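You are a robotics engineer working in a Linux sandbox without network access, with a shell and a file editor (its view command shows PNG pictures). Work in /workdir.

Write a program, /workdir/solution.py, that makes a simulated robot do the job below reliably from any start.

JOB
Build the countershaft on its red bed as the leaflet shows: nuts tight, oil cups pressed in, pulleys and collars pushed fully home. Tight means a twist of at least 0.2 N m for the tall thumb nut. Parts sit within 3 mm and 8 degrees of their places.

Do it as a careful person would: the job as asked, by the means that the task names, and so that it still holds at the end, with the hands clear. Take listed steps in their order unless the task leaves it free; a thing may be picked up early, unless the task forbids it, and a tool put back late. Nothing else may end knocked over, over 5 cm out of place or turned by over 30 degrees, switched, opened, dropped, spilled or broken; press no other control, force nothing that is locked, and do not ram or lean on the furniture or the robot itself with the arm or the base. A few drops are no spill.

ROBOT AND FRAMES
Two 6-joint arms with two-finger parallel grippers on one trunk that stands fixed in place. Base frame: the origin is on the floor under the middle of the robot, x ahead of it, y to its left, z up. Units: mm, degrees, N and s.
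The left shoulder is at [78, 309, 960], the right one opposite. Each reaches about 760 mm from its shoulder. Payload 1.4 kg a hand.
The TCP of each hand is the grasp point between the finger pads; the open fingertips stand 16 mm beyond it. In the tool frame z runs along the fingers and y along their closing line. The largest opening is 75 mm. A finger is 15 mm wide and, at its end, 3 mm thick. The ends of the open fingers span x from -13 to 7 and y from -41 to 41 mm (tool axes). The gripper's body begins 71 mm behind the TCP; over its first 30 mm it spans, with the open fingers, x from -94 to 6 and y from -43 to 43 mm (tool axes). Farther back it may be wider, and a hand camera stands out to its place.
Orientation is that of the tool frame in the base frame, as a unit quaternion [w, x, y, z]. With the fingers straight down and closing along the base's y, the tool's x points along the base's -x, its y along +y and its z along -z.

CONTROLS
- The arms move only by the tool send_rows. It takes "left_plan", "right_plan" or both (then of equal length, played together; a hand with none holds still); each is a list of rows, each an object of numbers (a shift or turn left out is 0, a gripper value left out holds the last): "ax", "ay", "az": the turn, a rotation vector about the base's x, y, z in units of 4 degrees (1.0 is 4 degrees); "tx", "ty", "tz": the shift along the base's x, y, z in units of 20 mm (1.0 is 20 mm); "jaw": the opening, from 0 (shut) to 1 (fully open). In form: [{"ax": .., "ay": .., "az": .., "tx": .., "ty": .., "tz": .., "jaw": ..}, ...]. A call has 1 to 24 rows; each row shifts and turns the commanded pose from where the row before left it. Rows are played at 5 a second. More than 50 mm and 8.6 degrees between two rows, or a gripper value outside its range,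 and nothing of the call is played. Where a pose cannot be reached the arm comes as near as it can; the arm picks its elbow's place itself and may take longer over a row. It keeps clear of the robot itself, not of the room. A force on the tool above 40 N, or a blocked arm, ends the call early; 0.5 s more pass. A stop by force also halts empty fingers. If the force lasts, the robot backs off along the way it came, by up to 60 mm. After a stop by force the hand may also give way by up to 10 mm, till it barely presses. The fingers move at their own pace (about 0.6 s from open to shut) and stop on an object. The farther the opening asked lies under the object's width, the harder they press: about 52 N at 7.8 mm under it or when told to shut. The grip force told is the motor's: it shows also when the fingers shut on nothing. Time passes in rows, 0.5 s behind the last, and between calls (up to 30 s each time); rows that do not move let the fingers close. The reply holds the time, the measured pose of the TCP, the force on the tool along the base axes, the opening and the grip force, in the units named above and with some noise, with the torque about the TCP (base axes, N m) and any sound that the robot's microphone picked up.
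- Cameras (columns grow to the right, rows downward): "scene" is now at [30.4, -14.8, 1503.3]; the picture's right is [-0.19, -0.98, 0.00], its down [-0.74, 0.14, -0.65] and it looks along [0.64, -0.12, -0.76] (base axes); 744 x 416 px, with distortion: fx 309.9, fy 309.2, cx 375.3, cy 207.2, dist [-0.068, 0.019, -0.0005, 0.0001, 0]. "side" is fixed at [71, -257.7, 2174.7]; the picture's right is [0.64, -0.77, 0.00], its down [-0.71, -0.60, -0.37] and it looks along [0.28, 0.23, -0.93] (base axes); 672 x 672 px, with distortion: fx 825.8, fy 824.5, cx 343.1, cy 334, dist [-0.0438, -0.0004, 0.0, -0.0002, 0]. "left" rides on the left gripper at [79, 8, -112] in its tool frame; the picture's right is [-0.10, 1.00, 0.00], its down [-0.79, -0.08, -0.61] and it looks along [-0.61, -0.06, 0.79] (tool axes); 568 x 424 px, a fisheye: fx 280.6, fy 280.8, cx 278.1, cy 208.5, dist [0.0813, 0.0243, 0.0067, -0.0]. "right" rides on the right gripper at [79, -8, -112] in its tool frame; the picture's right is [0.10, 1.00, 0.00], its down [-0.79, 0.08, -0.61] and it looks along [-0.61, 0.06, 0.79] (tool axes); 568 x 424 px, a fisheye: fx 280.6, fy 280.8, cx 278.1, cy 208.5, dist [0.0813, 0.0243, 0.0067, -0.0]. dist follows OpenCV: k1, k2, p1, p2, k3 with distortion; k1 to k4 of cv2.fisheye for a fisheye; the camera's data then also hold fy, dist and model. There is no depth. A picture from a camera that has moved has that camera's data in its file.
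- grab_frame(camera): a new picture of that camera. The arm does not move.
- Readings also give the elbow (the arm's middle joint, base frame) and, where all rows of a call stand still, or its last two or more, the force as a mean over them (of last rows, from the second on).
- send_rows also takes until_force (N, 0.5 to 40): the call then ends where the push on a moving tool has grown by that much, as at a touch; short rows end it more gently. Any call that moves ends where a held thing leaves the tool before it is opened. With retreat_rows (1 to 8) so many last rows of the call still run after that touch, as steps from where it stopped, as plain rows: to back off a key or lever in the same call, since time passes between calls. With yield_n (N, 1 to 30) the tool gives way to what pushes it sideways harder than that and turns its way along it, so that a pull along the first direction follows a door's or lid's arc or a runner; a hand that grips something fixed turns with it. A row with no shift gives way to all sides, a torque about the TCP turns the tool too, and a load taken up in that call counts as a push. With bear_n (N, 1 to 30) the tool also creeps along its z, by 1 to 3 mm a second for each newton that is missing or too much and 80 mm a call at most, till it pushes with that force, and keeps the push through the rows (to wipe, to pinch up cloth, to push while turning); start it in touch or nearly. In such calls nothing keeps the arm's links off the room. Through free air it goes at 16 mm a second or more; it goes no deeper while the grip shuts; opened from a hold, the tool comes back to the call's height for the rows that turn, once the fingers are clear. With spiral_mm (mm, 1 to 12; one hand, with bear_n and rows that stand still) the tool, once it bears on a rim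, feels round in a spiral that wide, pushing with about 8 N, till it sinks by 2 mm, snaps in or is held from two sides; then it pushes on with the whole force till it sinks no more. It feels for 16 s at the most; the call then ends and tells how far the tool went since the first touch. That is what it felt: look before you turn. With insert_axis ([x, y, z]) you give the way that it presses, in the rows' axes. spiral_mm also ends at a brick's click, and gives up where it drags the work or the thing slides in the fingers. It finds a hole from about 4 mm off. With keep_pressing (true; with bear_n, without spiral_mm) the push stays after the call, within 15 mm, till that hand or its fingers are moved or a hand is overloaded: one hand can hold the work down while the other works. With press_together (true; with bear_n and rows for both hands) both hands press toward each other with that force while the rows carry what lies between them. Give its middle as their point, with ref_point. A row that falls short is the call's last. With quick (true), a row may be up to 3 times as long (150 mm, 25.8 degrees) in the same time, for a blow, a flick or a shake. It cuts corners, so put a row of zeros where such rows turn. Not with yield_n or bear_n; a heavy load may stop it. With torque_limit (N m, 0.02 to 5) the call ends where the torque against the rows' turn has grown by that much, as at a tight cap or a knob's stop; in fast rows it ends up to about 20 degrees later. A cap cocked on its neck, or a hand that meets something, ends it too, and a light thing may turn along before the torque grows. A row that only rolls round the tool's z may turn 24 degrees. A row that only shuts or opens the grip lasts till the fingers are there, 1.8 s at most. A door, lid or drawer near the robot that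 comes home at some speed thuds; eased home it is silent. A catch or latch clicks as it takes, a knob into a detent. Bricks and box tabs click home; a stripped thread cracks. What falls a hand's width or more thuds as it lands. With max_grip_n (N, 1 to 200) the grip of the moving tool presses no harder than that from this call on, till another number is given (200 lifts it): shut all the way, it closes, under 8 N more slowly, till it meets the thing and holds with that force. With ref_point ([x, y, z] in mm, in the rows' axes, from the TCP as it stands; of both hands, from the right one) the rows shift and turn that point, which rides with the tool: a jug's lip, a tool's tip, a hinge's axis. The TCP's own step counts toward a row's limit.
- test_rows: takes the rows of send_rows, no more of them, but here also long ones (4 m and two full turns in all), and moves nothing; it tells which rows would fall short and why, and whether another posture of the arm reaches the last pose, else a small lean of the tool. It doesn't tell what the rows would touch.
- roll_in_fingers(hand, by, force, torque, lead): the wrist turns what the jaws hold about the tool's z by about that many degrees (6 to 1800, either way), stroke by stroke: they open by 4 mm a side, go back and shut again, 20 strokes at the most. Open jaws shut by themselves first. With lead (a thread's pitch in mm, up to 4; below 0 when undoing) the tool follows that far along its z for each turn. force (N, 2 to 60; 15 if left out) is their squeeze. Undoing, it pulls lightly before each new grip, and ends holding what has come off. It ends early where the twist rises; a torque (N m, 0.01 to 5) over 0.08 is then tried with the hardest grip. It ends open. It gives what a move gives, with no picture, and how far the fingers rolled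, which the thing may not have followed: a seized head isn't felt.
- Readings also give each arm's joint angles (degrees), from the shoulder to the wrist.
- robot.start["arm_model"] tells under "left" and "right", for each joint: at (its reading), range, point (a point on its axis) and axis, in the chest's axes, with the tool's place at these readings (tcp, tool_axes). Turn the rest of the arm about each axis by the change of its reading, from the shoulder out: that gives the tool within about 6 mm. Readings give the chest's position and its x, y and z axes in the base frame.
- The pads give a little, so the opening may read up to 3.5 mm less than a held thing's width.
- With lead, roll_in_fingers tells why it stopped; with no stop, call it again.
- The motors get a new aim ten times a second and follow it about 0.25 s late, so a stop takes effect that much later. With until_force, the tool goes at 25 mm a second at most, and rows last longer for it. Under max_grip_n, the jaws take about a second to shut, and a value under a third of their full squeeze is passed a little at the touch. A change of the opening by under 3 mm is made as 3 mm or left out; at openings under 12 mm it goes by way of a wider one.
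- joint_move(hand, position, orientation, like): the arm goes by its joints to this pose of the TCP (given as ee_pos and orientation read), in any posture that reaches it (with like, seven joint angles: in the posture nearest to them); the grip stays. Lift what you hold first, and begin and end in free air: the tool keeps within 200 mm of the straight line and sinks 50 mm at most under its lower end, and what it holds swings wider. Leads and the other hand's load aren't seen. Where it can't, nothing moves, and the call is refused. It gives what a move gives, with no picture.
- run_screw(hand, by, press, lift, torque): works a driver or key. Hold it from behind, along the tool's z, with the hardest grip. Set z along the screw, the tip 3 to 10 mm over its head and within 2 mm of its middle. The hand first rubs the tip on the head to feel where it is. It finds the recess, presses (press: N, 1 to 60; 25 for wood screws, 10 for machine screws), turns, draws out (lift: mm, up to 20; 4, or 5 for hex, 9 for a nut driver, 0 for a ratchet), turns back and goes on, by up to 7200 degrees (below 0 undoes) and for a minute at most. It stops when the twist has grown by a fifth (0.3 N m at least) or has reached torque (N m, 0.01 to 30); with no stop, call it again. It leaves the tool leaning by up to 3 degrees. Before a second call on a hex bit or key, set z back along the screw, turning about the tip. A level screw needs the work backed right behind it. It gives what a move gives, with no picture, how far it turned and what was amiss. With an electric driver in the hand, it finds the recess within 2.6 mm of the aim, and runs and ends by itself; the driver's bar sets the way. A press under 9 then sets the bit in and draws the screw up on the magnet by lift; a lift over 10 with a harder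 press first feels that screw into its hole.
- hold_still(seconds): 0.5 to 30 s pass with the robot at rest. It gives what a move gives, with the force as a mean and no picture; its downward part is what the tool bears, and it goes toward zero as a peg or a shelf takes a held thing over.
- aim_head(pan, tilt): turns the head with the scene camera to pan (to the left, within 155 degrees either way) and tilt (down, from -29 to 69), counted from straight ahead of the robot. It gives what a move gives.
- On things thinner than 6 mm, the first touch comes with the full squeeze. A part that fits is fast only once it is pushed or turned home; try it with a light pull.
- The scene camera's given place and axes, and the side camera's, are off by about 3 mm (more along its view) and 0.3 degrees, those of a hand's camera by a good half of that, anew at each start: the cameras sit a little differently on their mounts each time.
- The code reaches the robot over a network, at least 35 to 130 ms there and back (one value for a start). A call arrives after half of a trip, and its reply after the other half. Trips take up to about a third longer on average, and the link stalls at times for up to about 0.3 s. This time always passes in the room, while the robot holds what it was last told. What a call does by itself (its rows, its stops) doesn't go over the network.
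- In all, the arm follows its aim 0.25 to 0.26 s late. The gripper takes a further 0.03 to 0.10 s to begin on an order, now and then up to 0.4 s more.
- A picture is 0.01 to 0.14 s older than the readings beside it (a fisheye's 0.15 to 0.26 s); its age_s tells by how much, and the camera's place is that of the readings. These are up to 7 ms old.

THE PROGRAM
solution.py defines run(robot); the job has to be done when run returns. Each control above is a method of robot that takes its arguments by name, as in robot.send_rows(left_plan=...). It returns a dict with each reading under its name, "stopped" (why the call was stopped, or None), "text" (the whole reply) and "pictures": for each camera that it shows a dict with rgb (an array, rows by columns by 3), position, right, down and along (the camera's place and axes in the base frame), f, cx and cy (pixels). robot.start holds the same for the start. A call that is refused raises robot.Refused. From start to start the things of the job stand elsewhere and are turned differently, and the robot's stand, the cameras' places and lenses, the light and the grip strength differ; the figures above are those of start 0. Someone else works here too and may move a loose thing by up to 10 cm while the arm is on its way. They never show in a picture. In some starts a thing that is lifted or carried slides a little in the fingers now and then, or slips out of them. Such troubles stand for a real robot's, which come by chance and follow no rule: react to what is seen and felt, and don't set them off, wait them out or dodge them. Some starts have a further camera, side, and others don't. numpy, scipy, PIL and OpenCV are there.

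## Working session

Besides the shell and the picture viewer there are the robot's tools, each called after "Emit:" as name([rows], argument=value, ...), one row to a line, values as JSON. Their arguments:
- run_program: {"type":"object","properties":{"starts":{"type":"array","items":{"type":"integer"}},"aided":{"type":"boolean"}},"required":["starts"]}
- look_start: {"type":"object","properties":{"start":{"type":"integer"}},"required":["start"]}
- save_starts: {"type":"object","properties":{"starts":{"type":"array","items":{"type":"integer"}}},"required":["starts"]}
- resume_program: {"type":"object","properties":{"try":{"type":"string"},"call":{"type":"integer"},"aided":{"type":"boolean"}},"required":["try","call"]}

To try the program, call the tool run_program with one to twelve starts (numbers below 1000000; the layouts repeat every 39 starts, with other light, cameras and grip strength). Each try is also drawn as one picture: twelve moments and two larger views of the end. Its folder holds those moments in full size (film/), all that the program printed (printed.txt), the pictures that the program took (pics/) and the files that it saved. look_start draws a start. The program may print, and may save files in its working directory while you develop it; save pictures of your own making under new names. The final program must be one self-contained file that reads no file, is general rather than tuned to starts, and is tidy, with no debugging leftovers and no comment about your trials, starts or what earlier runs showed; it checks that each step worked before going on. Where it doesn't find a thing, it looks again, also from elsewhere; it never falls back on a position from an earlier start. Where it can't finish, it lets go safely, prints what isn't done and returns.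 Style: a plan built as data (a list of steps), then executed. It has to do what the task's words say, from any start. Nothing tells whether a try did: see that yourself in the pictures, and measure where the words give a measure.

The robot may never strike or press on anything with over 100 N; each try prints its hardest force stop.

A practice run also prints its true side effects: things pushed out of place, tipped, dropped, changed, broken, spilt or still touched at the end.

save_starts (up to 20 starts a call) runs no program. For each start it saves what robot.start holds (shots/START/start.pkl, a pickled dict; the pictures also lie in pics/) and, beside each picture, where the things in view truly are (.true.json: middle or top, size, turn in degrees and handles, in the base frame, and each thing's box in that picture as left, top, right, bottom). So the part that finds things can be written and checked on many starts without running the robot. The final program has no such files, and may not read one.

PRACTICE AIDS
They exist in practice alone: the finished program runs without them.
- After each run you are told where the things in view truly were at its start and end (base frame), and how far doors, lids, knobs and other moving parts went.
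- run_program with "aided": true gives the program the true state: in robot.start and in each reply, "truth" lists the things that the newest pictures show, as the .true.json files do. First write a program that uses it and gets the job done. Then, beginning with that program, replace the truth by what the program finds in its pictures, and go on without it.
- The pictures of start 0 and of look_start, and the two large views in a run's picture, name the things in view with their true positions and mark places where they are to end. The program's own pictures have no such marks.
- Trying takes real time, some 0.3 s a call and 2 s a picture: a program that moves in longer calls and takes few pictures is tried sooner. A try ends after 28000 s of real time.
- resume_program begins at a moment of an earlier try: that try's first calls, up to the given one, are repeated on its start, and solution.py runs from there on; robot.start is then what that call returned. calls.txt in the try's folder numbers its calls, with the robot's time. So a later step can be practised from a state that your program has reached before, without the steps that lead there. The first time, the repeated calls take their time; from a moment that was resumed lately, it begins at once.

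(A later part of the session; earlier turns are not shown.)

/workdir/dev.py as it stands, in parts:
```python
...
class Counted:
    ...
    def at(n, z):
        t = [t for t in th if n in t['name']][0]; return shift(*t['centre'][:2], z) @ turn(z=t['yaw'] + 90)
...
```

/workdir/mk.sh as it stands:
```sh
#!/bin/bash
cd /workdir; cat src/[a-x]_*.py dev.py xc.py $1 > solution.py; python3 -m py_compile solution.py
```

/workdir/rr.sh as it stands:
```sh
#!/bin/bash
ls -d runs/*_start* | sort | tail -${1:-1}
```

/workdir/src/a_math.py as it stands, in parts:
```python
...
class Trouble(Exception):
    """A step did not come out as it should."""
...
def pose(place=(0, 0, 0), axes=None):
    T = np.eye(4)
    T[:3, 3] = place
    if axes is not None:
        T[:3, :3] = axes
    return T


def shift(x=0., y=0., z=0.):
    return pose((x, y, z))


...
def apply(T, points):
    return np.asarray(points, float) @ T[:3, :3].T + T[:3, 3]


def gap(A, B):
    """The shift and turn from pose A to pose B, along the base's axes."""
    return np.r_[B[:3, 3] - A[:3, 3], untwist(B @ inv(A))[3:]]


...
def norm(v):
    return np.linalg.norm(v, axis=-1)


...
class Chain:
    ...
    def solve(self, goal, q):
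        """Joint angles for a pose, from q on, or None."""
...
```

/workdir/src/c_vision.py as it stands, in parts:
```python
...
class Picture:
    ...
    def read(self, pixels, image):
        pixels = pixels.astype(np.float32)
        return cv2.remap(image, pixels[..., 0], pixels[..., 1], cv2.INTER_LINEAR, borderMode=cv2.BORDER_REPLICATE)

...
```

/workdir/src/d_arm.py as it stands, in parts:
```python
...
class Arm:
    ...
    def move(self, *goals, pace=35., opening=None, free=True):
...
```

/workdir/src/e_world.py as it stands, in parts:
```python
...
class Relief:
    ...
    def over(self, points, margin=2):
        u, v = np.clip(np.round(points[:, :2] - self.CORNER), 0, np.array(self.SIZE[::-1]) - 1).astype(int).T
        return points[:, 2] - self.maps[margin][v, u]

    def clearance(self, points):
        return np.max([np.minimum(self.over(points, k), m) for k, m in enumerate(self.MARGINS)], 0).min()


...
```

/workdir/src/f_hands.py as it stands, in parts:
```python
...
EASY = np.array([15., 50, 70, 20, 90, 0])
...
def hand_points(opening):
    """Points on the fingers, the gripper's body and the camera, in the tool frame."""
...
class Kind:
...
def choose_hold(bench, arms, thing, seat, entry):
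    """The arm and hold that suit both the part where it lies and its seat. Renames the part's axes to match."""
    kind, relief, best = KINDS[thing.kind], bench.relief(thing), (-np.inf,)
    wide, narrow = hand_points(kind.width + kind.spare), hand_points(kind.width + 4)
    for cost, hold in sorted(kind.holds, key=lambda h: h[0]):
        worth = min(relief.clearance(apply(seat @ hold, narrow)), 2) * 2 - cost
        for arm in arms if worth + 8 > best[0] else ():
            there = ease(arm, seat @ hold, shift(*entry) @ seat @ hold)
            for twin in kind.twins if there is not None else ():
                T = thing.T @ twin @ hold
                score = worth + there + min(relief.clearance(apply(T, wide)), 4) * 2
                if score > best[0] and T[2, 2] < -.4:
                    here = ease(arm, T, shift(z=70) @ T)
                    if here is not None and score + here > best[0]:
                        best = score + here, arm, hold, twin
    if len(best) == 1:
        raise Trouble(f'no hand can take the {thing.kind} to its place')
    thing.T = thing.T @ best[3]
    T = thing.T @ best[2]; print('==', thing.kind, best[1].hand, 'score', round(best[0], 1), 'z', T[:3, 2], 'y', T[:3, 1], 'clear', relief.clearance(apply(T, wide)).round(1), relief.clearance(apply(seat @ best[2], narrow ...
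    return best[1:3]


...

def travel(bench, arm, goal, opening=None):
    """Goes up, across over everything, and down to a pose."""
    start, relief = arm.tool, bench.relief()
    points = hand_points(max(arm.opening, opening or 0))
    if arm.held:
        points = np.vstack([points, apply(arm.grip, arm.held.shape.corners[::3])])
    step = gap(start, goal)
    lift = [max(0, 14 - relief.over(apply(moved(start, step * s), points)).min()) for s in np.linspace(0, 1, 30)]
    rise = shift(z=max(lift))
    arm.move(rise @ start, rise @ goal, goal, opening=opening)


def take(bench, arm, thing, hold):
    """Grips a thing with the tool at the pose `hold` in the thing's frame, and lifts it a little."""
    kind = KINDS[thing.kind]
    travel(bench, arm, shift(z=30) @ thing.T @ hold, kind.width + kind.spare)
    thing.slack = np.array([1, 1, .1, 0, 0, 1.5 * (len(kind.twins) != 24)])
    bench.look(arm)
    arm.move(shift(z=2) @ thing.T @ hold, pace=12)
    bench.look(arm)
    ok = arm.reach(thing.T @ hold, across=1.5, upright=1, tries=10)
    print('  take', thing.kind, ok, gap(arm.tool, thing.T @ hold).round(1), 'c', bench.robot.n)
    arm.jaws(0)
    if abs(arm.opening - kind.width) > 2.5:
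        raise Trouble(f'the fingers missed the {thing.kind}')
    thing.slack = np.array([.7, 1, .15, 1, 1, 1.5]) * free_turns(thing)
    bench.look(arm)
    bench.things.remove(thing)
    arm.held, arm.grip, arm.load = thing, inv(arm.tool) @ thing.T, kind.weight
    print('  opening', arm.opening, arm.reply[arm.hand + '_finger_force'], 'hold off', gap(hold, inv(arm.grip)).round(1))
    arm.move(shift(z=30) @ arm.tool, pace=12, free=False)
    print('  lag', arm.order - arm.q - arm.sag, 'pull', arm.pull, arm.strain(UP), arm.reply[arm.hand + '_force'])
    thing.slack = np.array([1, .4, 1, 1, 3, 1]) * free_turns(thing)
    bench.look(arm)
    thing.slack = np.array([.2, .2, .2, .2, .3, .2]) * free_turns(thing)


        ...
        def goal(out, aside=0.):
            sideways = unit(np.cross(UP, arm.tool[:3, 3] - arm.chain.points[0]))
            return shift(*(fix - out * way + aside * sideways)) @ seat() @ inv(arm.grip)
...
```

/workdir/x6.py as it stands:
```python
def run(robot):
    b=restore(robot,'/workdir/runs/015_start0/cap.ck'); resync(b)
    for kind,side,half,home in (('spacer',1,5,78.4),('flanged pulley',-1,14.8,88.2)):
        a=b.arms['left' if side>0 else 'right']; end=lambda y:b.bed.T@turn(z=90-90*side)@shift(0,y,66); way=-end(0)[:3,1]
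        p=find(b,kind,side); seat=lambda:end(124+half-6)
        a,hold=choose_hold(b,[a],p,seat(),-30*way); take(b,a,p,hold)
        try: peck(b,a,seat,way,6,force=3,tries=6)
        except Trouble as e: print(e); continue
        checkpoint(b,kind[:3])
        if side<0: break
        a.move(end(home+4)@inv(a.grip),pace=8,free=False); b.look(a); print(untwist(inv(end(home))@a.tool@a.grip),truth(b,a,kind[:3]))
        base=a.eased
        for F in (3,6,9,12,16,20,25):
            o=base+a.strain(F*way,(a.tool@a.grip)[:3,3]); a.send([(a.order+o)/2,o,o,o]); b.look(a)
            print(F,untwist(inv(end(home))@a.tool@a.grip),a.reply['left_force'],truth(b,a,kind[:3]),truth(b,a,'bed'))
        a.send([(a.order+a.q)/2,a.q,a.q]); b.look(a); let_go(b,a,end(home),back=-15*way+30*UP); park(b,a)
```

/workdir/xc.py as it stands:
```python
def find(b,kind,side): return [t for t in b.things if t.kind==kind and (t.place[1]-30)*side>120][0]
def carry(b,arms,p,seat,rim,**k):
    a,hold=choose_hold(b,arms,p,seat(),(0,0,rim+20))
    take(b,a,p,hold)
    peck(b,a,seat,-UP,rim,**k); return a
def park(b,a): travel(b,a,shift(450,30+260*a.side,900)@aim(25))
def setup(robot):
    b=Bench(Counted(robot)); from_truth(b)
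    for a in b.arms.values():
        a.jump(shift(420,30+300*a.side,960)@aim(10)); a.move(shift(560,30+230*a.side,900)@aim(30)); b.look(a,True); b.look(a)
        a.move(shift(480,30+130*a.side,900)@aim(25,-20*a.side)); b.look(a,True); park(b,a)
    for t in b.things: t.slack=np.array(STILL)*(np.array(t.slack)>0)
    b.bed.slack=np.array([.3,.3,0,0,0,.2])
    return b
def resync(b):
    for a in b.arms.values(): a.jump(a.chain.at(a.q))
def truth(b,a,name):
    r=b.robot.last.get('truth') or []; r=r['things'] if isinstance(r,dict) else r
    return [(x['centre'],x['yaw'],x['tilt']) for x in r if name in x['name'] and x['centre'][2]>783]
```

```bash
cd /workdir && python3 - <<'E'
a=open('src/f_hands.py').read()
old=a[a.index("def travel("):a.index("def take(")]
a=a.replace(old,'''def travel(bench, arm, goal, opening=None):
    """Goes up, across over everything, and down to a pose."""
    relief, points, end = bench.relief(), hand_points(max(arm.opening, opening or 0)), arm.body.solve(goal, EASY)
    if end is None:
        raise Trouble(f'the {arm.hand} arm cannot reach {np.round(goal[:3, 3])}')
    if arm.held:
        points = np.vstack([points, apply(arm.grip, arm.held.shape.corners[::3])])
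    count = 3 + int(norm(gap(arm.tool, goal) * np.repeat([1, 3], 3)) / 8)
    poses = [arm.body.at(q) for q in np.linspace(arm.joints, end, count)]
    need = np.array([T[2, 3] + 14 - relief.over(apply(T, points)).min() for T in poses])
    need = np.array([need[max(k - 2, 0):k + 3].max() for k in range(count)])
    need[[0, -1]] = np.maximum(need[[0, -1]], [poses[0][2, 3], goal[2, 3]])
    heights = np.minimum(np.maximum.accumulate(need), np.maximum.accumulate(need[::-1])[::-1])
    heights = np.maximum(heights, np.linspace(poses[0][2, 3], goal[2, 3], count))
    arm.move(*(shift(z=h - T[2, 3]) @ T for h, T in zip(heights, poses)), goal, opening=opening)


''')
a=a.replace("score = worth + there + min(relief.clearance(apply(T, wide)), 4) * 2","score = worth + there + min(relief.clearance(apply(T, wide)), 4) * 2 - norm(gap(T, seat @ hold)[3:]) / 40")
open('src/f_hands.py','w').write(a)
E
./mk.sh x6.py
```

```text
(no output)
```

Emit:
resume_program(try="015_start0", call=189, aided=true)

```text
start 0: the program crashed; ended at 301 s after 51 calls; force stops 0; side effects: cs belt on the floor; picture: runs/022_start0/film.png
truly, at the start (base frame, mm): countershaft bed middle [587.0, 4.0, 786.0], turned -92.0 degrees; bearing shell middle [465.0, 212.0, 765.0], turned -90.0 degrees; bearing shell middle [530.0, 212.0, 761.0], turned -90.0 degrees; bearing cap middle [615.0, 212.0, 765.0], turned -90.0 degrees; bearing shell middle [465.0, -152.0, 765.0], turned -90.0 degrees; bearing shell middle [530.0, -152.0, 761.0], turned -90.0 degrees; bearing cap middle [615.0, -152.0, 765.0], turned -90.0 degrees; stepped countershaft middle [479.0, 27.0, 774.0], turned -87.0 degrees; brass spacer ring middle [465.0, 348.0, 765.0], turned -90.0 degrees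; vee pulley middle [551.0, 348.0, 781.0], turned -90.0 degrees; black stop collar middle [636.0, 348.0, 767.0], turned -90.0 degrees; flanged belt pulley middle [499.0, -288.0, 779.0], turned -90.0 degrees; black stop collar middle [600.0, -288.0, 767.0], turned -90.0 degrees; tall thumb nut middle [465.0, 280.0, 766.0], turned -90.0 degrees; tall thumb nut middle [530.0, 280.0, 766.0], turned -90.0 degrees; oil cup middle [615.0, 280.0, 769.0], turned -90.0 degrees
truly, at the end (base frame, mm): countershaft bed middle [587.0, 4.0, 786.0], turned -92.0 degrees; bearing shell middle [590.0, 59.0, 797.0], turned -91.0 degrees; bearing shell middle [587.0, 59.0, 814.0], turned -92.0 degrees; bearing cap middle [588.0, 59.0, 819.0], turned -91.0 degrees; bearing shell middle [586.0, -51.0, 797.0], turned -92.0 degrees; bearing shell middle [586.0, -51.0, 814.0], turned -92.0 degrees; bearing cap middle [586.0, -51.0, 819.0], turned -92.0 degrees; stepped countershaft middle [587.0, 3.0, 805.0], turned -91.0 degrees; brass spacer ring middle [589.0, 82.0, 805.0], turned -92.0 degrees; vee pulley middle [549.0, 348.0, 781.0], turned -90.0 degrees; black stop collar middle [635.0, 348.0, 767.0], turned -90.0 degrees; flanged belt pulley middle [430.0, -289.0, 779.0], turned -91.0 degrees; black stop collar middle [600.0, -288.0, 767.0], turned -90.0 degrees; tall thumb nut middle [465.0, 280.0, 766.0], turned -90.0 degrees; tall thumb nut middle [530.0, 280.0, 766.0], turned -90.0 degrees; oil cup middle [615.0, 280.0, 769.0], turned -90.0 degrees
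Traceback (most recent call last):
  File "solution.py", line 1034, in run
    a,hold=choose_hold(b,[a],p,seat(),-30*way); take(b,a,p,hold)
                                                ~~~~^^^^^^^^^^^^
  File "solution.py", line 880, in take
    arm.move(shift(z=30) @ arm.tool, pace=12, free=False)
    ~~~~~~~~^^^^^^^^^^^^^^^^^^^^^^^^^^^^^^^^^^^^^^^^^^^^^
  File "solution.py", line 639, in move
    self.send(orders + orders[-1:], [opening])
    ~~~~~~~~~^^^^^^^^^^^^^^^^^^^^^^^^^^^^^^^^^
  File "solution.py", line 602, in send
    raise Trouble(f'the {self.hand} arm was stopped: {self.reply["stopped"]}')
<run_path>.Trouble: the right arm was stopped: stopped in row 6 (right hand): the held thing left the tool; the commanded pose is now the measured one
```

```bash
cd /workdir && R=$(./rr.sh); cat $R/log.txt | cut -c1-170
```

```text
== spacer left score 10.0 z [-0.   -0.5  -0.87] y [ 1. -0. -0.] clear 6.0 3.0
  look 59 c193 l m0.81 d [ 2.1 -0.8  1.2  0.3 -0.4 -0.1] p -1.0
  look 60 c195 l m0.75 d [-0.6 -0.5  0.1  0.1  0.2 -0. ] p -1.0
  take spacer True [ 0.9  0.1  0.2 -0.2 -0.3 -0.3] c 196
  look 61 c199 l m0.76 d [ 1.2  1.   0.3  0.  -0.  -0.2] p -1.0
  opening 24.6 52.6 hold off [ 0.   1.4  0.6 -0.6  0.3  0.6]
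  lag [-0.27 -1.02 -0.81  0.42 -0.32 -0.19] pull [-1.   -1.   -1.    1.   -1.   -0.69] [-0.   -0.28 -0.15  0.13 -0.24 -0.  ] [-0.4, 0.6, -0.2]
  look 62 c201 l m0.81 d [-0.   0.2 -0.2 -0.1 -0.   0. ] p -1.0 held 0.89 [ 0.1 -0.1  0.2 -0.   1.  -0. ]
  look 63 c203 l m0.73 d [-3.6 -0.6 -1.5  0.2  0.7  0.1] p 1.0 held 0.81 [-0.1 -0.1  0.1 -0.   0.1 -0. ]
  landed 5.0 [-1.15  0.03  0.25]
  look 64 c206 l m0.73 d [ 1.3  0.   0.1 -0.3 -0.3  0.1] p 1.0 held 0.76 [-0.1 -0.   0.1 -0.   0.  -0. ]
  peck 0 -8.3 [-0.34  0.01 -0.7 ] part [-0.35 -8.34 -0.7  -0.68 -0.21 -0.67]
CHECKPOINT spa call 206 clock 264.6
  look 65 c208 l m0.72 d [-0.   0.2  0.4 -0.  -0.1  0.1] p 1.0 held 0.71 [ 0.1 -0.   0.2 -0.   0.  -0. ]
[-0.14  9.88 -1.18  0.85  0.04  0.41] [([589.0, 94.0, 806.0], -91.0, 12)]
  look 66 c210 l m0.72 d [ 0.1  0.2 -0.4  0.   0.1  0. ] p 1.0 held 0.55 [-0.   0.1  0.2 -0.   0.  -0. ]
3 [-0.48 -1.06 -1.34 -0.52 -0.34 -0.49] [1.3, -0.2, -2.6] [([589.0, 84.0, 806.0], -92.0, 12)] [([587.0, 4.0, 786.0], -92.0, 0)]
  look 67 c212 l m0.72 d [ 0.3  0.7  0.1  0.  -0.   0.1] p 1.0 held 0.51 [ 0.   0.   0.2  0.  -0.   0. ]
6 [-0.34 -2.85 -1.55 -0.79 -0.28 -0.76] [0.4, 5.3, -2.3] [([589.0, 82.0, 806.0], -92.0, 12)] [([587.0, 4.0, 786.0], -92.0, 0)]
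  look 68 c214 l m0.72 d [ 0.1  1.2 -0.2  0.1 -0.   0.1] p 1.0 held 0.44 [-0.   0.1  0.2  0.  -0.   0. ]
9 [-0.17 -3.07 -1.56 -0.77 -0.31 -0.81] [0.2, 6.8, -1.5] [([589.0, 82.0, 806.0], -92.0, 12)] [([587.0, 4.0, 786.0], -92.0, 0)]
  look 69 c216 l m0.71 d [ 0.4  0.7 -0.1  0.1 -0.   0.1] p 1.0 held 0.39 [-0.   0.1  0.2  0.  -0.   0. ]
12 [-0.01 -3.11 -1.72 -0.78 -0.31 -0.79] [1.3, 10.6, -1.6] [([589.0, 82.0, 806.0], -92.0, 12)] [([587.0, 4.0, 786.0], -92.0, 0)]
  look 70 c218 l m0.71 d [ 0.1  0.9 -0.4  0.2  0.   0.2] p 1.0 held 0.36 [-0.1  0.   0.1  0.   0.   0. ]
16 [ 0.2  -3.35 -1.86 -0.77 -0.26 -0.94] [2.0, 13.4, -2.5] [([589.0, 82.0, 806.0], -92.0, 12)] [([587.0, 4.0, 786.0], -92.0, 0)]
  look 71 c220 l m0.70 d [ 0.6  1.2  0.   0.1 -0.   0.1] p 1.0 held 0.43 [ 0.  -0.   0.2 -0.  -0.  -0. ]
20 [ 0.24 -3.51 -2.16 -0.73 -0.2  -0.9 ] [1.6, 17.4, 0.6] [([589.0, 82.0, 805.0], -92.0, 12)] [([587.0, 4.0, 786.0], -92.0, 0)]
  look 72 c222 l m0.71 d [ 0.5  1.3 -0.2  0.1 -0.   0.2] p 1.0 held 0.58 [ 0.1 -0.1  0.2 -0.  -0.  -0. ]
25 [ 0.2  -3.6  -2.32 -0.8  -0.12 -0.91] [-2.3, 21.1, -1.8] [([589.0, 82.0, 806.0], -92.0, 12)] [([587.0, 4.0, 786.0], -92.0, 0)]
  look 73 c224 l m0.72 d [-2.3 -5.5  1.  -0.5  0.1 -0.4] p 1.0 held 0.63 [ 0.1 -0.1  0.2 -0.  -0.  -0. ]
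  look 74 c228 l m0.69 d [-0.4 -1.  -0.3 -0.3 -0.  -0.3] p -1.0
  placed spacer 0.67 [-0.09  0.11 -0.79 -0.81  0.   -0.32]
== flanged pulley right score 10.0 z [ 0.34  0.   -0.94] y [-0.  1.  0.] clear 6.0 5.3
  look 75 c231 r m0.74 d [-0.7  0.4  0.8  0.  -0.1 -0.2] p -1.0
  look 76 c233 r m0.79 d [-0.   0.5 -0.   0.  -0.  -0. ] p -0.5
  take flanged pulley True [-1.1  0.8 -0.3  0.2  0.2  0.4] c 236
  look 77 c239 r m0.77 d [ 0.2 -0.3 -0.2 -0.1  0.  -0.1] p -0.9
  opening 30.0 52.6 hold off [-1.1 -0.1 -0.1 -0.4  0.2 -0.1]
   ! send_rows ['stopped in row 6 (right hand): the held thing left the tool; the commanded pose is now the measured one']
```

```bash
cd /workdir; ls; ls src runs | head -80; wc -l src/*.py dev.py xc.py x*.py; cat mk.sh rr.sh
```

```text
__pycache__
ba.py
ba0.pkl
ba1.pkl
ba2.pkl
ba2.py
beds.npy
crop.py
dev.py
explib.py
fing.py
geo.py
kin.py
lib.py
mk.sh
models.py
mont.py
pics
r9.npy
rr.sh
runs
shots
solution.py
src
start0
t.py
v
vw.py
x1.py
x2.py
x3.py
x4.py
x5.py
x6.py
xc.py
runs:
003_start5
004_start0
005_start0
006_start0
007_start0
008_start0
009_start0
010_start0
011_start0
011_start101
011_start202
012_start0
013_start0
013_start1
013_start2
014_start0
014_start1
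014_start2
015_start0
015_start1
015_start2
016_start0
017_start0
018_start0
019_start0
020_start0
021_start0
022_start0

src:
a_math.py
b_shapes.py
c_vision.py
d_arm.py
e_world.py
f_hands.py
  134 src/a_math.py
  169 src/b_shapes.py
  159 src/c_vision.py
  205 src/d_arm.py
   77 src/e_world.py
  190 src/f_hands.py
   75 dev.py
   19 xc.py
   25 x1.py
   22 x2.py
   28 x3.py
   15 x4.py
   27 x5.py
   16 x6.py
   19 xc.py
 1180 total
#!/bin/bash
cd /workdir; cat src/[a-x]_*.py dev.py xc.py $1 > solution.py; python3 -m py_compile solution.py
#!/bin/bash
ls -d runs/*_start* | sort | tail -${1:-1}
```

```bash
cd /workdir; cat src/a_math.py src/b_shapes.py src/c_vision.py
```

```text
"""Builds the countershaft on its bed.

Lengths are in mm, angles in degrees, forces in N. A pose is a 4 x 4 matrix. In the frame of the
bed and of every part, y runs along the shaft and z points up.
"""
import copy

import cv2
import numpy as np
from scipy.spatial.transform import Rotation

HANDS = ('left', 'right')


class Trouble(Exception):
    """A step did not come out as it should."""


# ---------------------------------------------------------------- poses

def pose(place=(0, 0, 0), axes=None):
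    T = np.eye(4)
    T[:3, 3] = place
    if axes is not None:
        T[:3, :3] = axes
    return T


def shift(x=0., y=0., z=0.):
    return pose((x, y, z))


def turn(x=0., y=0., z=0.):
    return pose(axes=cv2.Rodrigues(np.radians([x, y, z]).astype(float))[0])


def twist(six):
    return shift(*six[:3]) @ turn(*six[3:])


def untwist(T):
    return np.r_[T[:3, 3], Rotation.from_matrix(T[:3, :3]).as_rotvec(degrees=True)]


def inv(T):
    return pose(-T[:3, :3].T @ T[:3, 3], T[:3, :3].T)


def apply(T, points):
    return np.asarray(points, float) @ T[:3, :3].T + T[:3, 3]


def gap(A, B):
    """The shift and turn from pose A to pose B, along the base's axes."""
    return np.r_[B[:3, 3] - A[:3, 3], untwist(B @ inv(A))[3:]]


def moved(T, six):
    return pose(T[:3, 3] + six[:3], turn(*six[3:])[:3, :3] @ T[:3, :3])


def heading(T):
    return np.degrees(np.arctan2(-T[0, 1], T[1, 1]))


def aim(tilt, yaw=0., roll=0.):
    """Tool axes: the fingers lean by tilt from straight down toward the direction yaw."""
    return turn(z=yaw) @ turn(y=180 - tilt) @ turn(z=roll)


def norm(v):
    return np.linalg.norm(v, axis=-1)


def unit(v):
    return v / (norm(v)[..., None] + 1e-12)


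class Chain:
    """The joints of one arm."""
    JOINTS = [0, 1, 3, 4, 5, 6]

    def __init__(self, start, hand):
        model = start['arm_model'][hand]
        chest = pose(start['chest position'], np.transpose(start['chest axes']))
        self.rest, self.limits, axes, points = (
            np.array(model[key], float)[self.JOINTS] for key in ('at', 'range', 'axis', 'point'))
        self.axes = unit(axes @ chest[:3, :3].T)
        self.points = apply(chest, points)
        self.tool = chest @ pose(model['tcp'], Rotation.from_matrix(np.transpose(model['tool_axes'])).as_matrix())

    def bent(self, flaws):
        """This chain with its joints' zeros, its base's place and turn, and its tool's place off by flaws."""
        other, base = copy.copy(self), shift(*self.points[0]) @ twist(flaws[6:12]) @ shift(*-self.points[0])
        other.rest, other.tool = self.rest - flaws[:6], base @ self.tool @ shift(*flaws[12:])
        other.axes, other.points = self.axes @ base[:3, :3].T, apply(base, self.points)
        return other

    def rates(self, q):
        """The tool's shift and turn for a unit of each flaw."""
        T, J = self.forward(q)
        base = np.eye(6)
        base[:3, 3:] = np.radians(np.cross(np.eye(3), T[:3, 3] - self.points[0])).T
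        return np.hstack([J, base, np.eye(6, 3) @ T[:3, :3]])

    def forward(self, q):
        """The tool's pose, and its shift and turn for a degree of each joint."""
        T, axes, points = np.eye(4), np.empty((6, 3)), np.empty((6, 3))
        for k in range(6):
            axes[k], points[k] = T[:3, :3] @ self.axes[k], apply(T, self.points[k])
            R = cv2.Rodrigues(self.axes[k] * np.radians(q[k] - self.rest[k]))[0]
            T = T @ pose(self.points[k] - R @ self.points[k], R)
        T = T @ self.tool
        return T, np.vstack([np.radians(np.cross(axes, T[:3, 3] - points)).T, axes.T])

    def at(self, q):
        return self.forward(q)[0]

    def solve(self, goal, q):
        """Joint angles for a pose, from q on, or None."""
        q = np.array(q, float)
        for _ in range(40):
            T, J = self.forward(q)
            miss = gap(T, goal)
            if np.abs(miss).max() < .005:
                return q
            step = np.linalg.solve(J.T @ J + .002 * np.eye(6), J.T @ miss)
            q += step * min(1, 20 / np.abs(step).max())
            q[2] = max(q[2], 2)
        return None

    def room(self, q):
        """How far the nearest joint is from its end."""
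        return -99. if q is None else np.minimum(q - self.limits[:, 0], self.limits[:, 1] - q).min()


# ---------------------------------------------------------------- shapes of the parts

def arc(r, start, end, count, centre=(0, 0)):
    a = np.radians(np.linspace(start, end, count))
    return np.c_[r * np.cos(a), r * np.sin(a)] + centre


def circle(r, centre=(0, 0)):
    return arc(r * 1.0015, 0, 360, 41, centre)[:-1]


class Slab:
    """An outline with holes, drawn out along y or z. Shading counts by `matt` for its edges."""

    def __init__(self, axis, low, high, outline, holes=(), top=None, rims=(True, True), matt=1.):
        self.order = [0, 1, 2] if axis == 'z' else [0, 2, 1]
        self.low, self.high, self.rims, self.matt = low, high, rims, matt
        self.loops, corners, inner = [], [], []
        for k, lower in enumerate([outline, *holes]):
            lower = np.asarray(lower, float)
            upper = lower if top is None or k else top
            after = np.roll(lower, -1, 0)
            if ((lower[:, 0] * after[:, 1] - lower[:, 1] * after[:, 0]).sum() > 0) != (k == 0):
                lower, upper = lower[::-1], upper[::-1]
            self.loops.append(lower)
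            corners.append(np.c_[np.vstack([lower, upper]), np.repeat([low, high], len(lower))][:, self.order])
            mid = (lower + upper) / 2 if high - low > 2.5 else min(lower, upper, key=lambda a: np.ptp(a[:, 0]))
            out = unit(np.roll(mid, -1, 0) - mid)[:, ::-1] * [1, -1]
            both = out + np.roll(out, 1, 0)
            inner.append(mid - .15 * both / np.maximum((both * out).sum(1), .3)[:, None])
        self.corners = np.vstack(corners)
        self.starts = np.vstack(inner)
        self.sides = np.vstack([np.roll(loop, -1, 0) - loop for loop in inner])
        self.box = np.r_[self.starts.min(0), low + .12], np.r_[self.starts.max(0), high - .12]

    def faces(self, T):
        """The corners of those outer faces that are not upright at the pose T."""
        lower, upper = apply(T, self.corners[:2 * len(self.loops[0])]).reshape(2, -1, 3)
        lean = abs(T[2, self.order.index(2)])
        sides = np.stack([lower, upper, np.roll(upper, -1, 0), np.roll(lower, -1, 0)], 1)
        return [lower, upper] * int(lean > .2) + list(sides) * int(lean < .98)

    def hides(self, eye, points):
        eye = eye[self.order]
        rays = points[:, self.order] - eye
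        rays[np.abs(rays) < 1e-9] = 1e-9
        a, b = (self.box[0] - eye) / rays, (self.box[1] - eye) / rays
        enter, leave = np.maximum(np.minimum(a, b), 0), np.minimum(np.maximum(a, b), 1)
        hidden = enter.max(1) < leave.min(1)
        if hidden.any():
            ray, w, side = rays[hidden], self.starts - eye[:2], self.sides
            cross = ray[:, :1] * side[:, 1] - ray[:, 1:2] * side[:, 0] + 1e-12
            t = (w[:, 0] * side[:, 1] - w[:, 1] * side[:, 0]) / cross
            u = (w[:, 0] * ray[:, 1:2] - w[:, 1] * ray[:, :1]) / cross
            hit = (u >= 0) & (u < 1) & (t > enter[hidden, 2:])
            hidden[hidden] = (hit & (t < leave[hidden, 2:])).any(1) | (hit.sum(1) % 2 == 1)
        return hidden


class Shape:
    """A solid made of slabs, with the edges that a camera would see."""

    def __init__(self, slabs):
        self.slabs = slabs
        self.corners = np.vstack([s.corners for s in slabs])
        self.matt = np.concatenate([np.full(len(s.corners), s.matt) for s in slabs])
        sharp, smooth, first = [], [], 0
        for slab in slabs:
            for k, loop in enumerate(slab.loops):
                n = len(loop)
                here = first + np.arange(n)
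                after, before = np.roll(here, -1), np.roll(here, 1)
                along = unit(np.roll(loop, -1, 0) - loop)
                soft = (along * np.roll(along, 1, 0)).sum(1) > .95
                for end, level in enumerate((slab.low, slab.high)):
                    goes_on = k and any(len(s.loops) > 1 and (s.high, s.low)[end] == level for s in slabs)
                    if slab.rims[end] and not goes_on:
                        sharp += zip(here + end * n, after + end * n)
                sharp += zip(here[~soft], here[~soft] + n)
                if k == 0:
                    smooth += zip(here[soft], here[soft] + n, before[soft], after[soft])
                first += 2 * n
        once = {tuple(np.round((self.corners[a] + self.corners[b]) * 10)): (a, b) for a, b in sharp}
        self.sharp = np.array(list(once.values()))
        self.smooth = np.array(smooth, int).reshape(-1, 4)
        self.centre = (self.corners.min(0) + self.corners.max(0)) / 2
        self.radius = norm(self.corners - self.centre).max()

    def edges(self, eye):
        a, b, before, after = (self.corners[self.smooth[:, k]] for k in range(4))
        across = np.cross(b - a, eye - a)
        grazed = ((before - a) * across).sum(1) * ((after - a) * across).sum(1) > 0
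        return np.vstack([self.sharp, self.smooth[grazed, :2]])

    def hides(self, eye, points):
        rays = points - eye
        t = np.clip(rays @ (self.centre - eye) / (rays * rays).sum(1), 0, 1)
        near = norm(eye + t[:, None] * rays - self.centre) < self.radius
        if near.any():
            near[near] = np.any([slab.hides(eye, points[near]) for slab in self.slabs], 0)
        return near


def block(x0, x1, y0, y1, top):
    return Slab('z', 0, top, [(x0, y0), (x1, y0), (x1, y1), (x0, y1)])


def lathe(axis, profile, bore=None, centre=(0, 0), **looks):
    holes = [circle(bore, centre)] if bore else []
    return [Slab(axis, h0, h1, circle(r0, centre), holes, circle(r1, centre), **looks)
            for (h0, r0), (h1, r1) in zip(profile, profile[1:]) if h1 > h0]


def wheel(half_profile, bore=None, **looks):
    return lathe('y', [(-h, r) for h, r in half_profile[::-1]] + half_profile, bore, **looks)


BENCH, TRAY_TOP = 740., 752.
PEDESTAL, AXIS, STUD, STUD_TOP = 55., 66., 30., 92.
EAR, CAP_TOP, NUT_TOP, CUP_TOP = 12., 26., 29.1, 31.
SHOULDER, SHAFT_END = 73.4, 124.


def bed_slabs():
    side = np.vstack([[(-45.9, 15.5), (45.9, 15.5), (41.25, 65.9)], arc(14.2, 0, -180, 17, (0, 65.9)), [(-41.25, 65.9)]])
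    slabs = [block(-54.4, 54.4, -84.7, 84.7, 15.5)]
    for y in (-PEDESTAL, PEDESTAL):
        slabs.append(Slab('y', y - 13.95, y + 13.95, side))
        for x in (-STUD, STUD):
            slabs += lathe('z', [(AXIS, 3.7), (91.2, 3.7)], centre=(x, y), rims=(True, False), matt=.12)
            slabs += lathe('z', [(91.2, 3), (91.9, 3)], centre=(x, y), rims=(False, True))
    return slabs


def cap_slabs():
    right = [(41, 0), (41, EAR), (20.5, EAR), (13.25, 25.9)]
    side = np.vstack([right, [(-x, z) for x, z in right[::-1]], arc(14.4, 180, 0, 17)])
    holes = [(-STUD, EAR, 4.4), (STUD, EAR, 4.4), (0, 25.9, 3.15)]
    return [Slab('y', -13.95, 13.95, side)] + [
        Slab('z', z - .01, z, circle(r, (x, 0)), rims=(False, True)) for x, z, r in holes]


def shell_slabs(sweep):
    def half(outer, inner):
        return np.vstack([arc(outer, 0, sweep, 19), arc(inner, sweep, 0, 19)])
    return [Slab('y', -17.4, -14.55, half(17.5, 10.2), rims=(True, False)),
            Slab('y', -14.55, 14.55, half(13.9, 10.2), rims=(False, False), matt=.5),
            Slab('y', 14.55, 17.4, half(17.5, 10.2), rims=(False, True))] + [
        Slab('y', y - .005, y + .005, half(17.5, 13.9), rims=(True, False)) for y in (-14.55, 14.55)]


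SHAPES = {kind: Shape(slabs) for kind, slabs in {
    'bed': bed_slabs(),
    'cap': cap_slabs(),
    'lower shell': shell_slabs(-180),
    'upper shell': shell_slabs(180),
    'shaft': wheel([(36.35, 12), (36.35, 9.85), (73.3, 9.85), (73.3, 7.85), (123, 7.85)], matt=.15),
    'nut': lathe('z', [(0, 7.2), (17.1, 7.2), (17.1, 12.3), (NUT_TOP, 12.3)], 4.3),
    'oil cup': lathe('z', [(0, 3), (10, 3), (10, 5.5), (13.2, 5.5), (13.2, 7.9), (28, 7.9), (28, 8.45), (30.6, 8.45)], matt=.3),
    'spacer': wheel([(4.7, 12.95)], 8.1),
    'collar': wheel([(6, 15.2)], 8.2),
    'vee pulley': wheel([(3.15, 19.25), (6.45, 28.75), (9.75, 28.75)], 8.3),
    'flanged pulley': wheel([(12.2, 21.7), (12.2, 26.65), (14.7, 26.65)], 10),
    'tray': [block(-139.65, 139.65, -104.55, 104.55, 11.5)],
    'rest': [block(-29.6, 29.6, -99.55, 99.55, 11.4)] + [
        block(4.6 * a, 15.8 * a, 50.3 * b, 62.9 * b, 26.6) for a in (-1, 1) for b in (-1, 1)],
}.items()}


# ---------------------------------------------------------------- fitting shapes to pictures

class Thing:
    """Something with a pose. `slack` tells how unsure each of its own shifts and turns is."""

    def __init__(self, kind, T, slack):
        self.kind, self.shape, self.T, self.slack = kind, SHAPES[kind], T, np.array(slack, float)
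        self.match, self.seen = 0., 0

    @property
    def place(self):
        return self.T[:3, 3]


class Picture:
    GAMMA = 2.2

    def __init__(self, shot):
        self.rgb = shot['rgb']
        self.T = pose(shot['position'], np.c_[shot['right'], shot['down'], shot['along']])
        self.focal = np.array([shot['f'], shot.get('fy', shot['f'])])
        self.middle = np.array([shot['cx'], shot['cy']])
        self.dist = np.r_[shot.get('dist', []), np.zeros(5)][:5]
        self.fisheye = shot.get('model') == 'fisheye'
        self.light = cv2.GaussianBlur(128 * (self.rgb.astype(np.float32) / 128) ** self.GAMMA, (0, 0), .6)
        self.free = np.zeros(self.rgb.shape[:2], np.uint8)
        self.free[4:-4, 4:-4] = 1

    def project(self, points):
        k = self.dist
        if self.fisheye:
            r = norm(points[:, :2]) + 1e-9
            angle = np.minimum(np.arctan2(r, points[:, 2]), 1.4)
            flat = points[:, :2] * (angle * np.polyval([k[3], k[2], k[1], k[0], 1], angle ** 2) / r)[:, None]
        else:
            x, y = (points[:, :2] / np.maximum(points[:, 2:], 1)).T
            q = np.minimum(x * x + y * y, 3)
            gain = np.polyval([k[4], k[1], k[0], 1], q)
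            flat = np.c_[x * gain + 2 * k[2] * x * y + k[3] * (q + 2 * x * x),
                         y * gain + 2 * k[3] * x * y + k[2] * (q + 2 * y * y)]
        return flat * self.focal + self.middle

    def shows(self, pixels):
        u, v = np.clip(np.round(pixels), 0, np.array(self.free.shape[::-1]) - 1).astype(int).T
        return self.free[v, u] > 0

    def read(self, pixels, image):
        pixels = pixels.astype(np.float32)
        return cv2.remap(image, pixels[..., 0], pixels[..., 1], cv2.INTER_LINEAR, borderMode=cv2.BORDER_REPLICATE)

    def across(self, points, tangents):
        """Pixels of edge points, the edge's normal there, and pixels along it for a mm of shift."""
        pixels = self.project(points)
        rate = np.stack([self.project(points + .01 * e) - pixels for e in np.eye(3)], 2) / .01
        normals = unit(np.einsum('nij,nj->ni', rate, tangents))[:, ::-1] * [-1, 1]
        return pixels, normals, np.einsum('ni,nij->nj', normals, rate)

    def steps(self, pixels, normals, reach, matt):
        """The strongest steps of colour along each normal: their offsets and strengths."""
        offsets = np.arange(-np.ceil(reach) - 1, np.ceil(reach) + 1.01, .5)
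        line = pixels[:, None] + offsets[:, None] * normals[:, None]
        sideways = normals[:, None, ::-1] * [-1, 1]
        profile = sum(self.read(line + s * sideways, self.light) for s in (-1.2, 0, 1.2)) / 3
        slope, level = profile[:, 2:] - profile[:, :-2], norm(profile).mean(1)[:, None] + 10
        step = np.hypot(norm(np.cross(slope, profile[:, 1:-1])) * 2 / level, norm(slope) * matt[:, None])
        step *= (200 / level) ** (1 - 1 / self.GAMMA)
        a, b, c = step[:, :-2], step[:, 1:-1], step[:, 2:]
        peak = np.where((b > a) & (b >= c), b, 0) ** 2
        at = offsets[2:-2] + .25 * np.clip((a - c) / np.minimum(a - 2 * b + c, -1e-6), -1, 1)
        best = np.argsort(-peak, 1)[:, :4]
        return np.take_along_axis(at, best, 1), np.take_along_axis(peak / (peak + 64), best, 1)

    def outline(self, shape, M, blockers=(), spacing=3.):
        """Points, tangents and mattness on the visible edges of a shape whose pose in the camera is M."""
        edges, corners = shape.edges(inv(M)[:3, 3]), apply(M, shape.corners)
        ends = self.project(corners)[edges]
        lengths = norm(ends[:, 1] - ends[:, 0]) * (corners[edges, 2].max(1) > 5) + 1e-9
        total = np.cumsum(lengths)
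        at = np.arange(spacing / 2, total[-1], spacing)
        k = np.searchsorted(total, at)
        a, b = edges[k].T
        tangents = shape.corners[b] - shape.corners[a]
        points = shape.corners[b] - tangents * ((total[k] - at) / lengths[k])[:, None]
        matt = np.where(np.abs(a - b) > 1, shape.matt[a], np.maximum(shape.matt[a], .5))
        seen = apply(M, points)
        clear = self.shows(self.project(seen)) & (seen[:, 2] > 10)
        for other, N in [(shape, M), *blockers]:
            if clear.any():
                clear[clear] = ~other.hides(inv(N)[:3, 3], apply(inv(N), seen[clear]))
        return points[clear], unit(tangents[clear]), matt[clear]


def snap(rates, offsets, strengths, width, stiffness, drift):
    """The change that draws samples onto nearby steps of colour, against a prior, and how each matches."""
    change = np.zeros(rates.shape[1])
    for _ in range(6):
        miss = offsets - (rates @ change)[:, None]
        pull = strengths * np.exp(-.5 * (miss / width) ** 2)
        weight = pull.sum(1) + .15
        normal = (rates.T * (1 - .15 / weight)) @ rates + np.diag(stiffness)
        change += np.linalg.solve(normal, rates.T @ ((pull * miss).sum(1) / weight) - stiffness * (change + drift))
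    return change, pull.max(1)


def leverage(points, rate):
    return np.c_[rate, np.radians(np.cross(points, rate))]


def fit(picture, slack, things, held=(), widths=(3, 2, 1.3, .9, .7), reach=330):
    """Moves the camera's pose and the things till the edges agree. Held things ride with the camera."""
    things = [t for t in things if norm(apply(t.T, t.shape.centre) - picture.T[:3, 3]) - t.shape.radius < reach]
    things += held
    stiffness = 1 / np.maximum(np.concatenate([slack] + [t.slack for t in things]), 1e-3) ** 2
    drift, match = np.zeros(len(stiffness)), np.zeros(1)
    for stage, width in enumerate(widths):
        poses = [inv(picture.T) @ t.T for t in things]
        if stage % 2 == 0:
            solids = [(t.shape, M) for t, M in zip(things, poses)]
            outlines = [picture.outline(*s, solids[:k] + solids[k + 1:]) for k, s in enumerate(solids)]
            owner = np.repeat(np.arange(len(things)), [len(o[0]) for o in outlines])
            if not len(owner):
                return 0.
            points, tangents, matt = (np.concatenate(part) for part in zip(*outlines))
        M = np.array(poses)[owner]
        seen = np.einsum('nij,nj->ni', M[:, :3, :3], points) + M[:, :3, 3]
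        pixels, normals, rate = picture.across(seen, np.einsum('nij,nj->ni', M[:, :3, :3], tangents))
        rates = np.zeros((len(owner), len(things) + 1, 6))
        rates[:, 0] = -leverage(seen, rate) * (owner < len(things) - len(held))[:, None]
        rates[np.arange(len(owner)), owner + 1] = leverage(points, np.einsum('ni,nij->nj', rate, M[:, :3, :3]))
        change, match = snap(rates.reshape(len(owner), -1), *picture.steps(pixels, normals, 2.5 * width, matt),
                             width, stiffness, drift)
        drift += change
        picture.T = picture.T @ twist(change[:6])
        for k, thing in enumerate(things):
            thing.T = (picture.T @ poses[k] if thing in held else thing.T) @ twist(change[6 * k + 6:6 * k + 12])
            thing.seen = (owner == k).sum()
            thing.match = match[owner == k].sum() / max(thing.seen, 1)
    return match.mean()


def edge_maps(picture, blur):
    """For eight directions, how clearly the colour steps that way."""
    gx, gy = (cv2.Sobel(picture.light, cv2.CV_32F, k, 1 - k) / 8 for k in (1, 0))
    maps = np.array([((gx * np.cos(a) + gy * np.sin(a)) ** 2).sum(2) for a in np.arange(8) * np.pi / 8], np.float32)
    maps = (maps - maps.mean(0)) / (maps.mean(0) + 30) * picture.free
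    return np.array([cv2.GaussianBlur(m, (0, 0), blur) for m in maps])


def slide(picture, maps, points, tangents, span, step=2):
    """The shift in the picture that lays the points best on edges, and its score."""
    pixels, normals, _ = picture.across(points, tangents)
    way = np.round(np.arctan2(normals[:, 1], normals[:, 0]) * 8 / np.pi).astype(int) % 8
    shifts = np.arange(-span, span + 1, step)
    u, v = (np.clip(np.round(pixels[:, k, None]).astype(int) + shifts, 0, maps.shape[2 - k] - 1) for k in (0, 1))
    scores = maps[way[:, None, None], v[:, :, None], u[:, None]].mean(0)
    row, column = np.unravel_index(scores.argmax(), scores.shape)
    return scores.max(), shifts[[column, row]]
```

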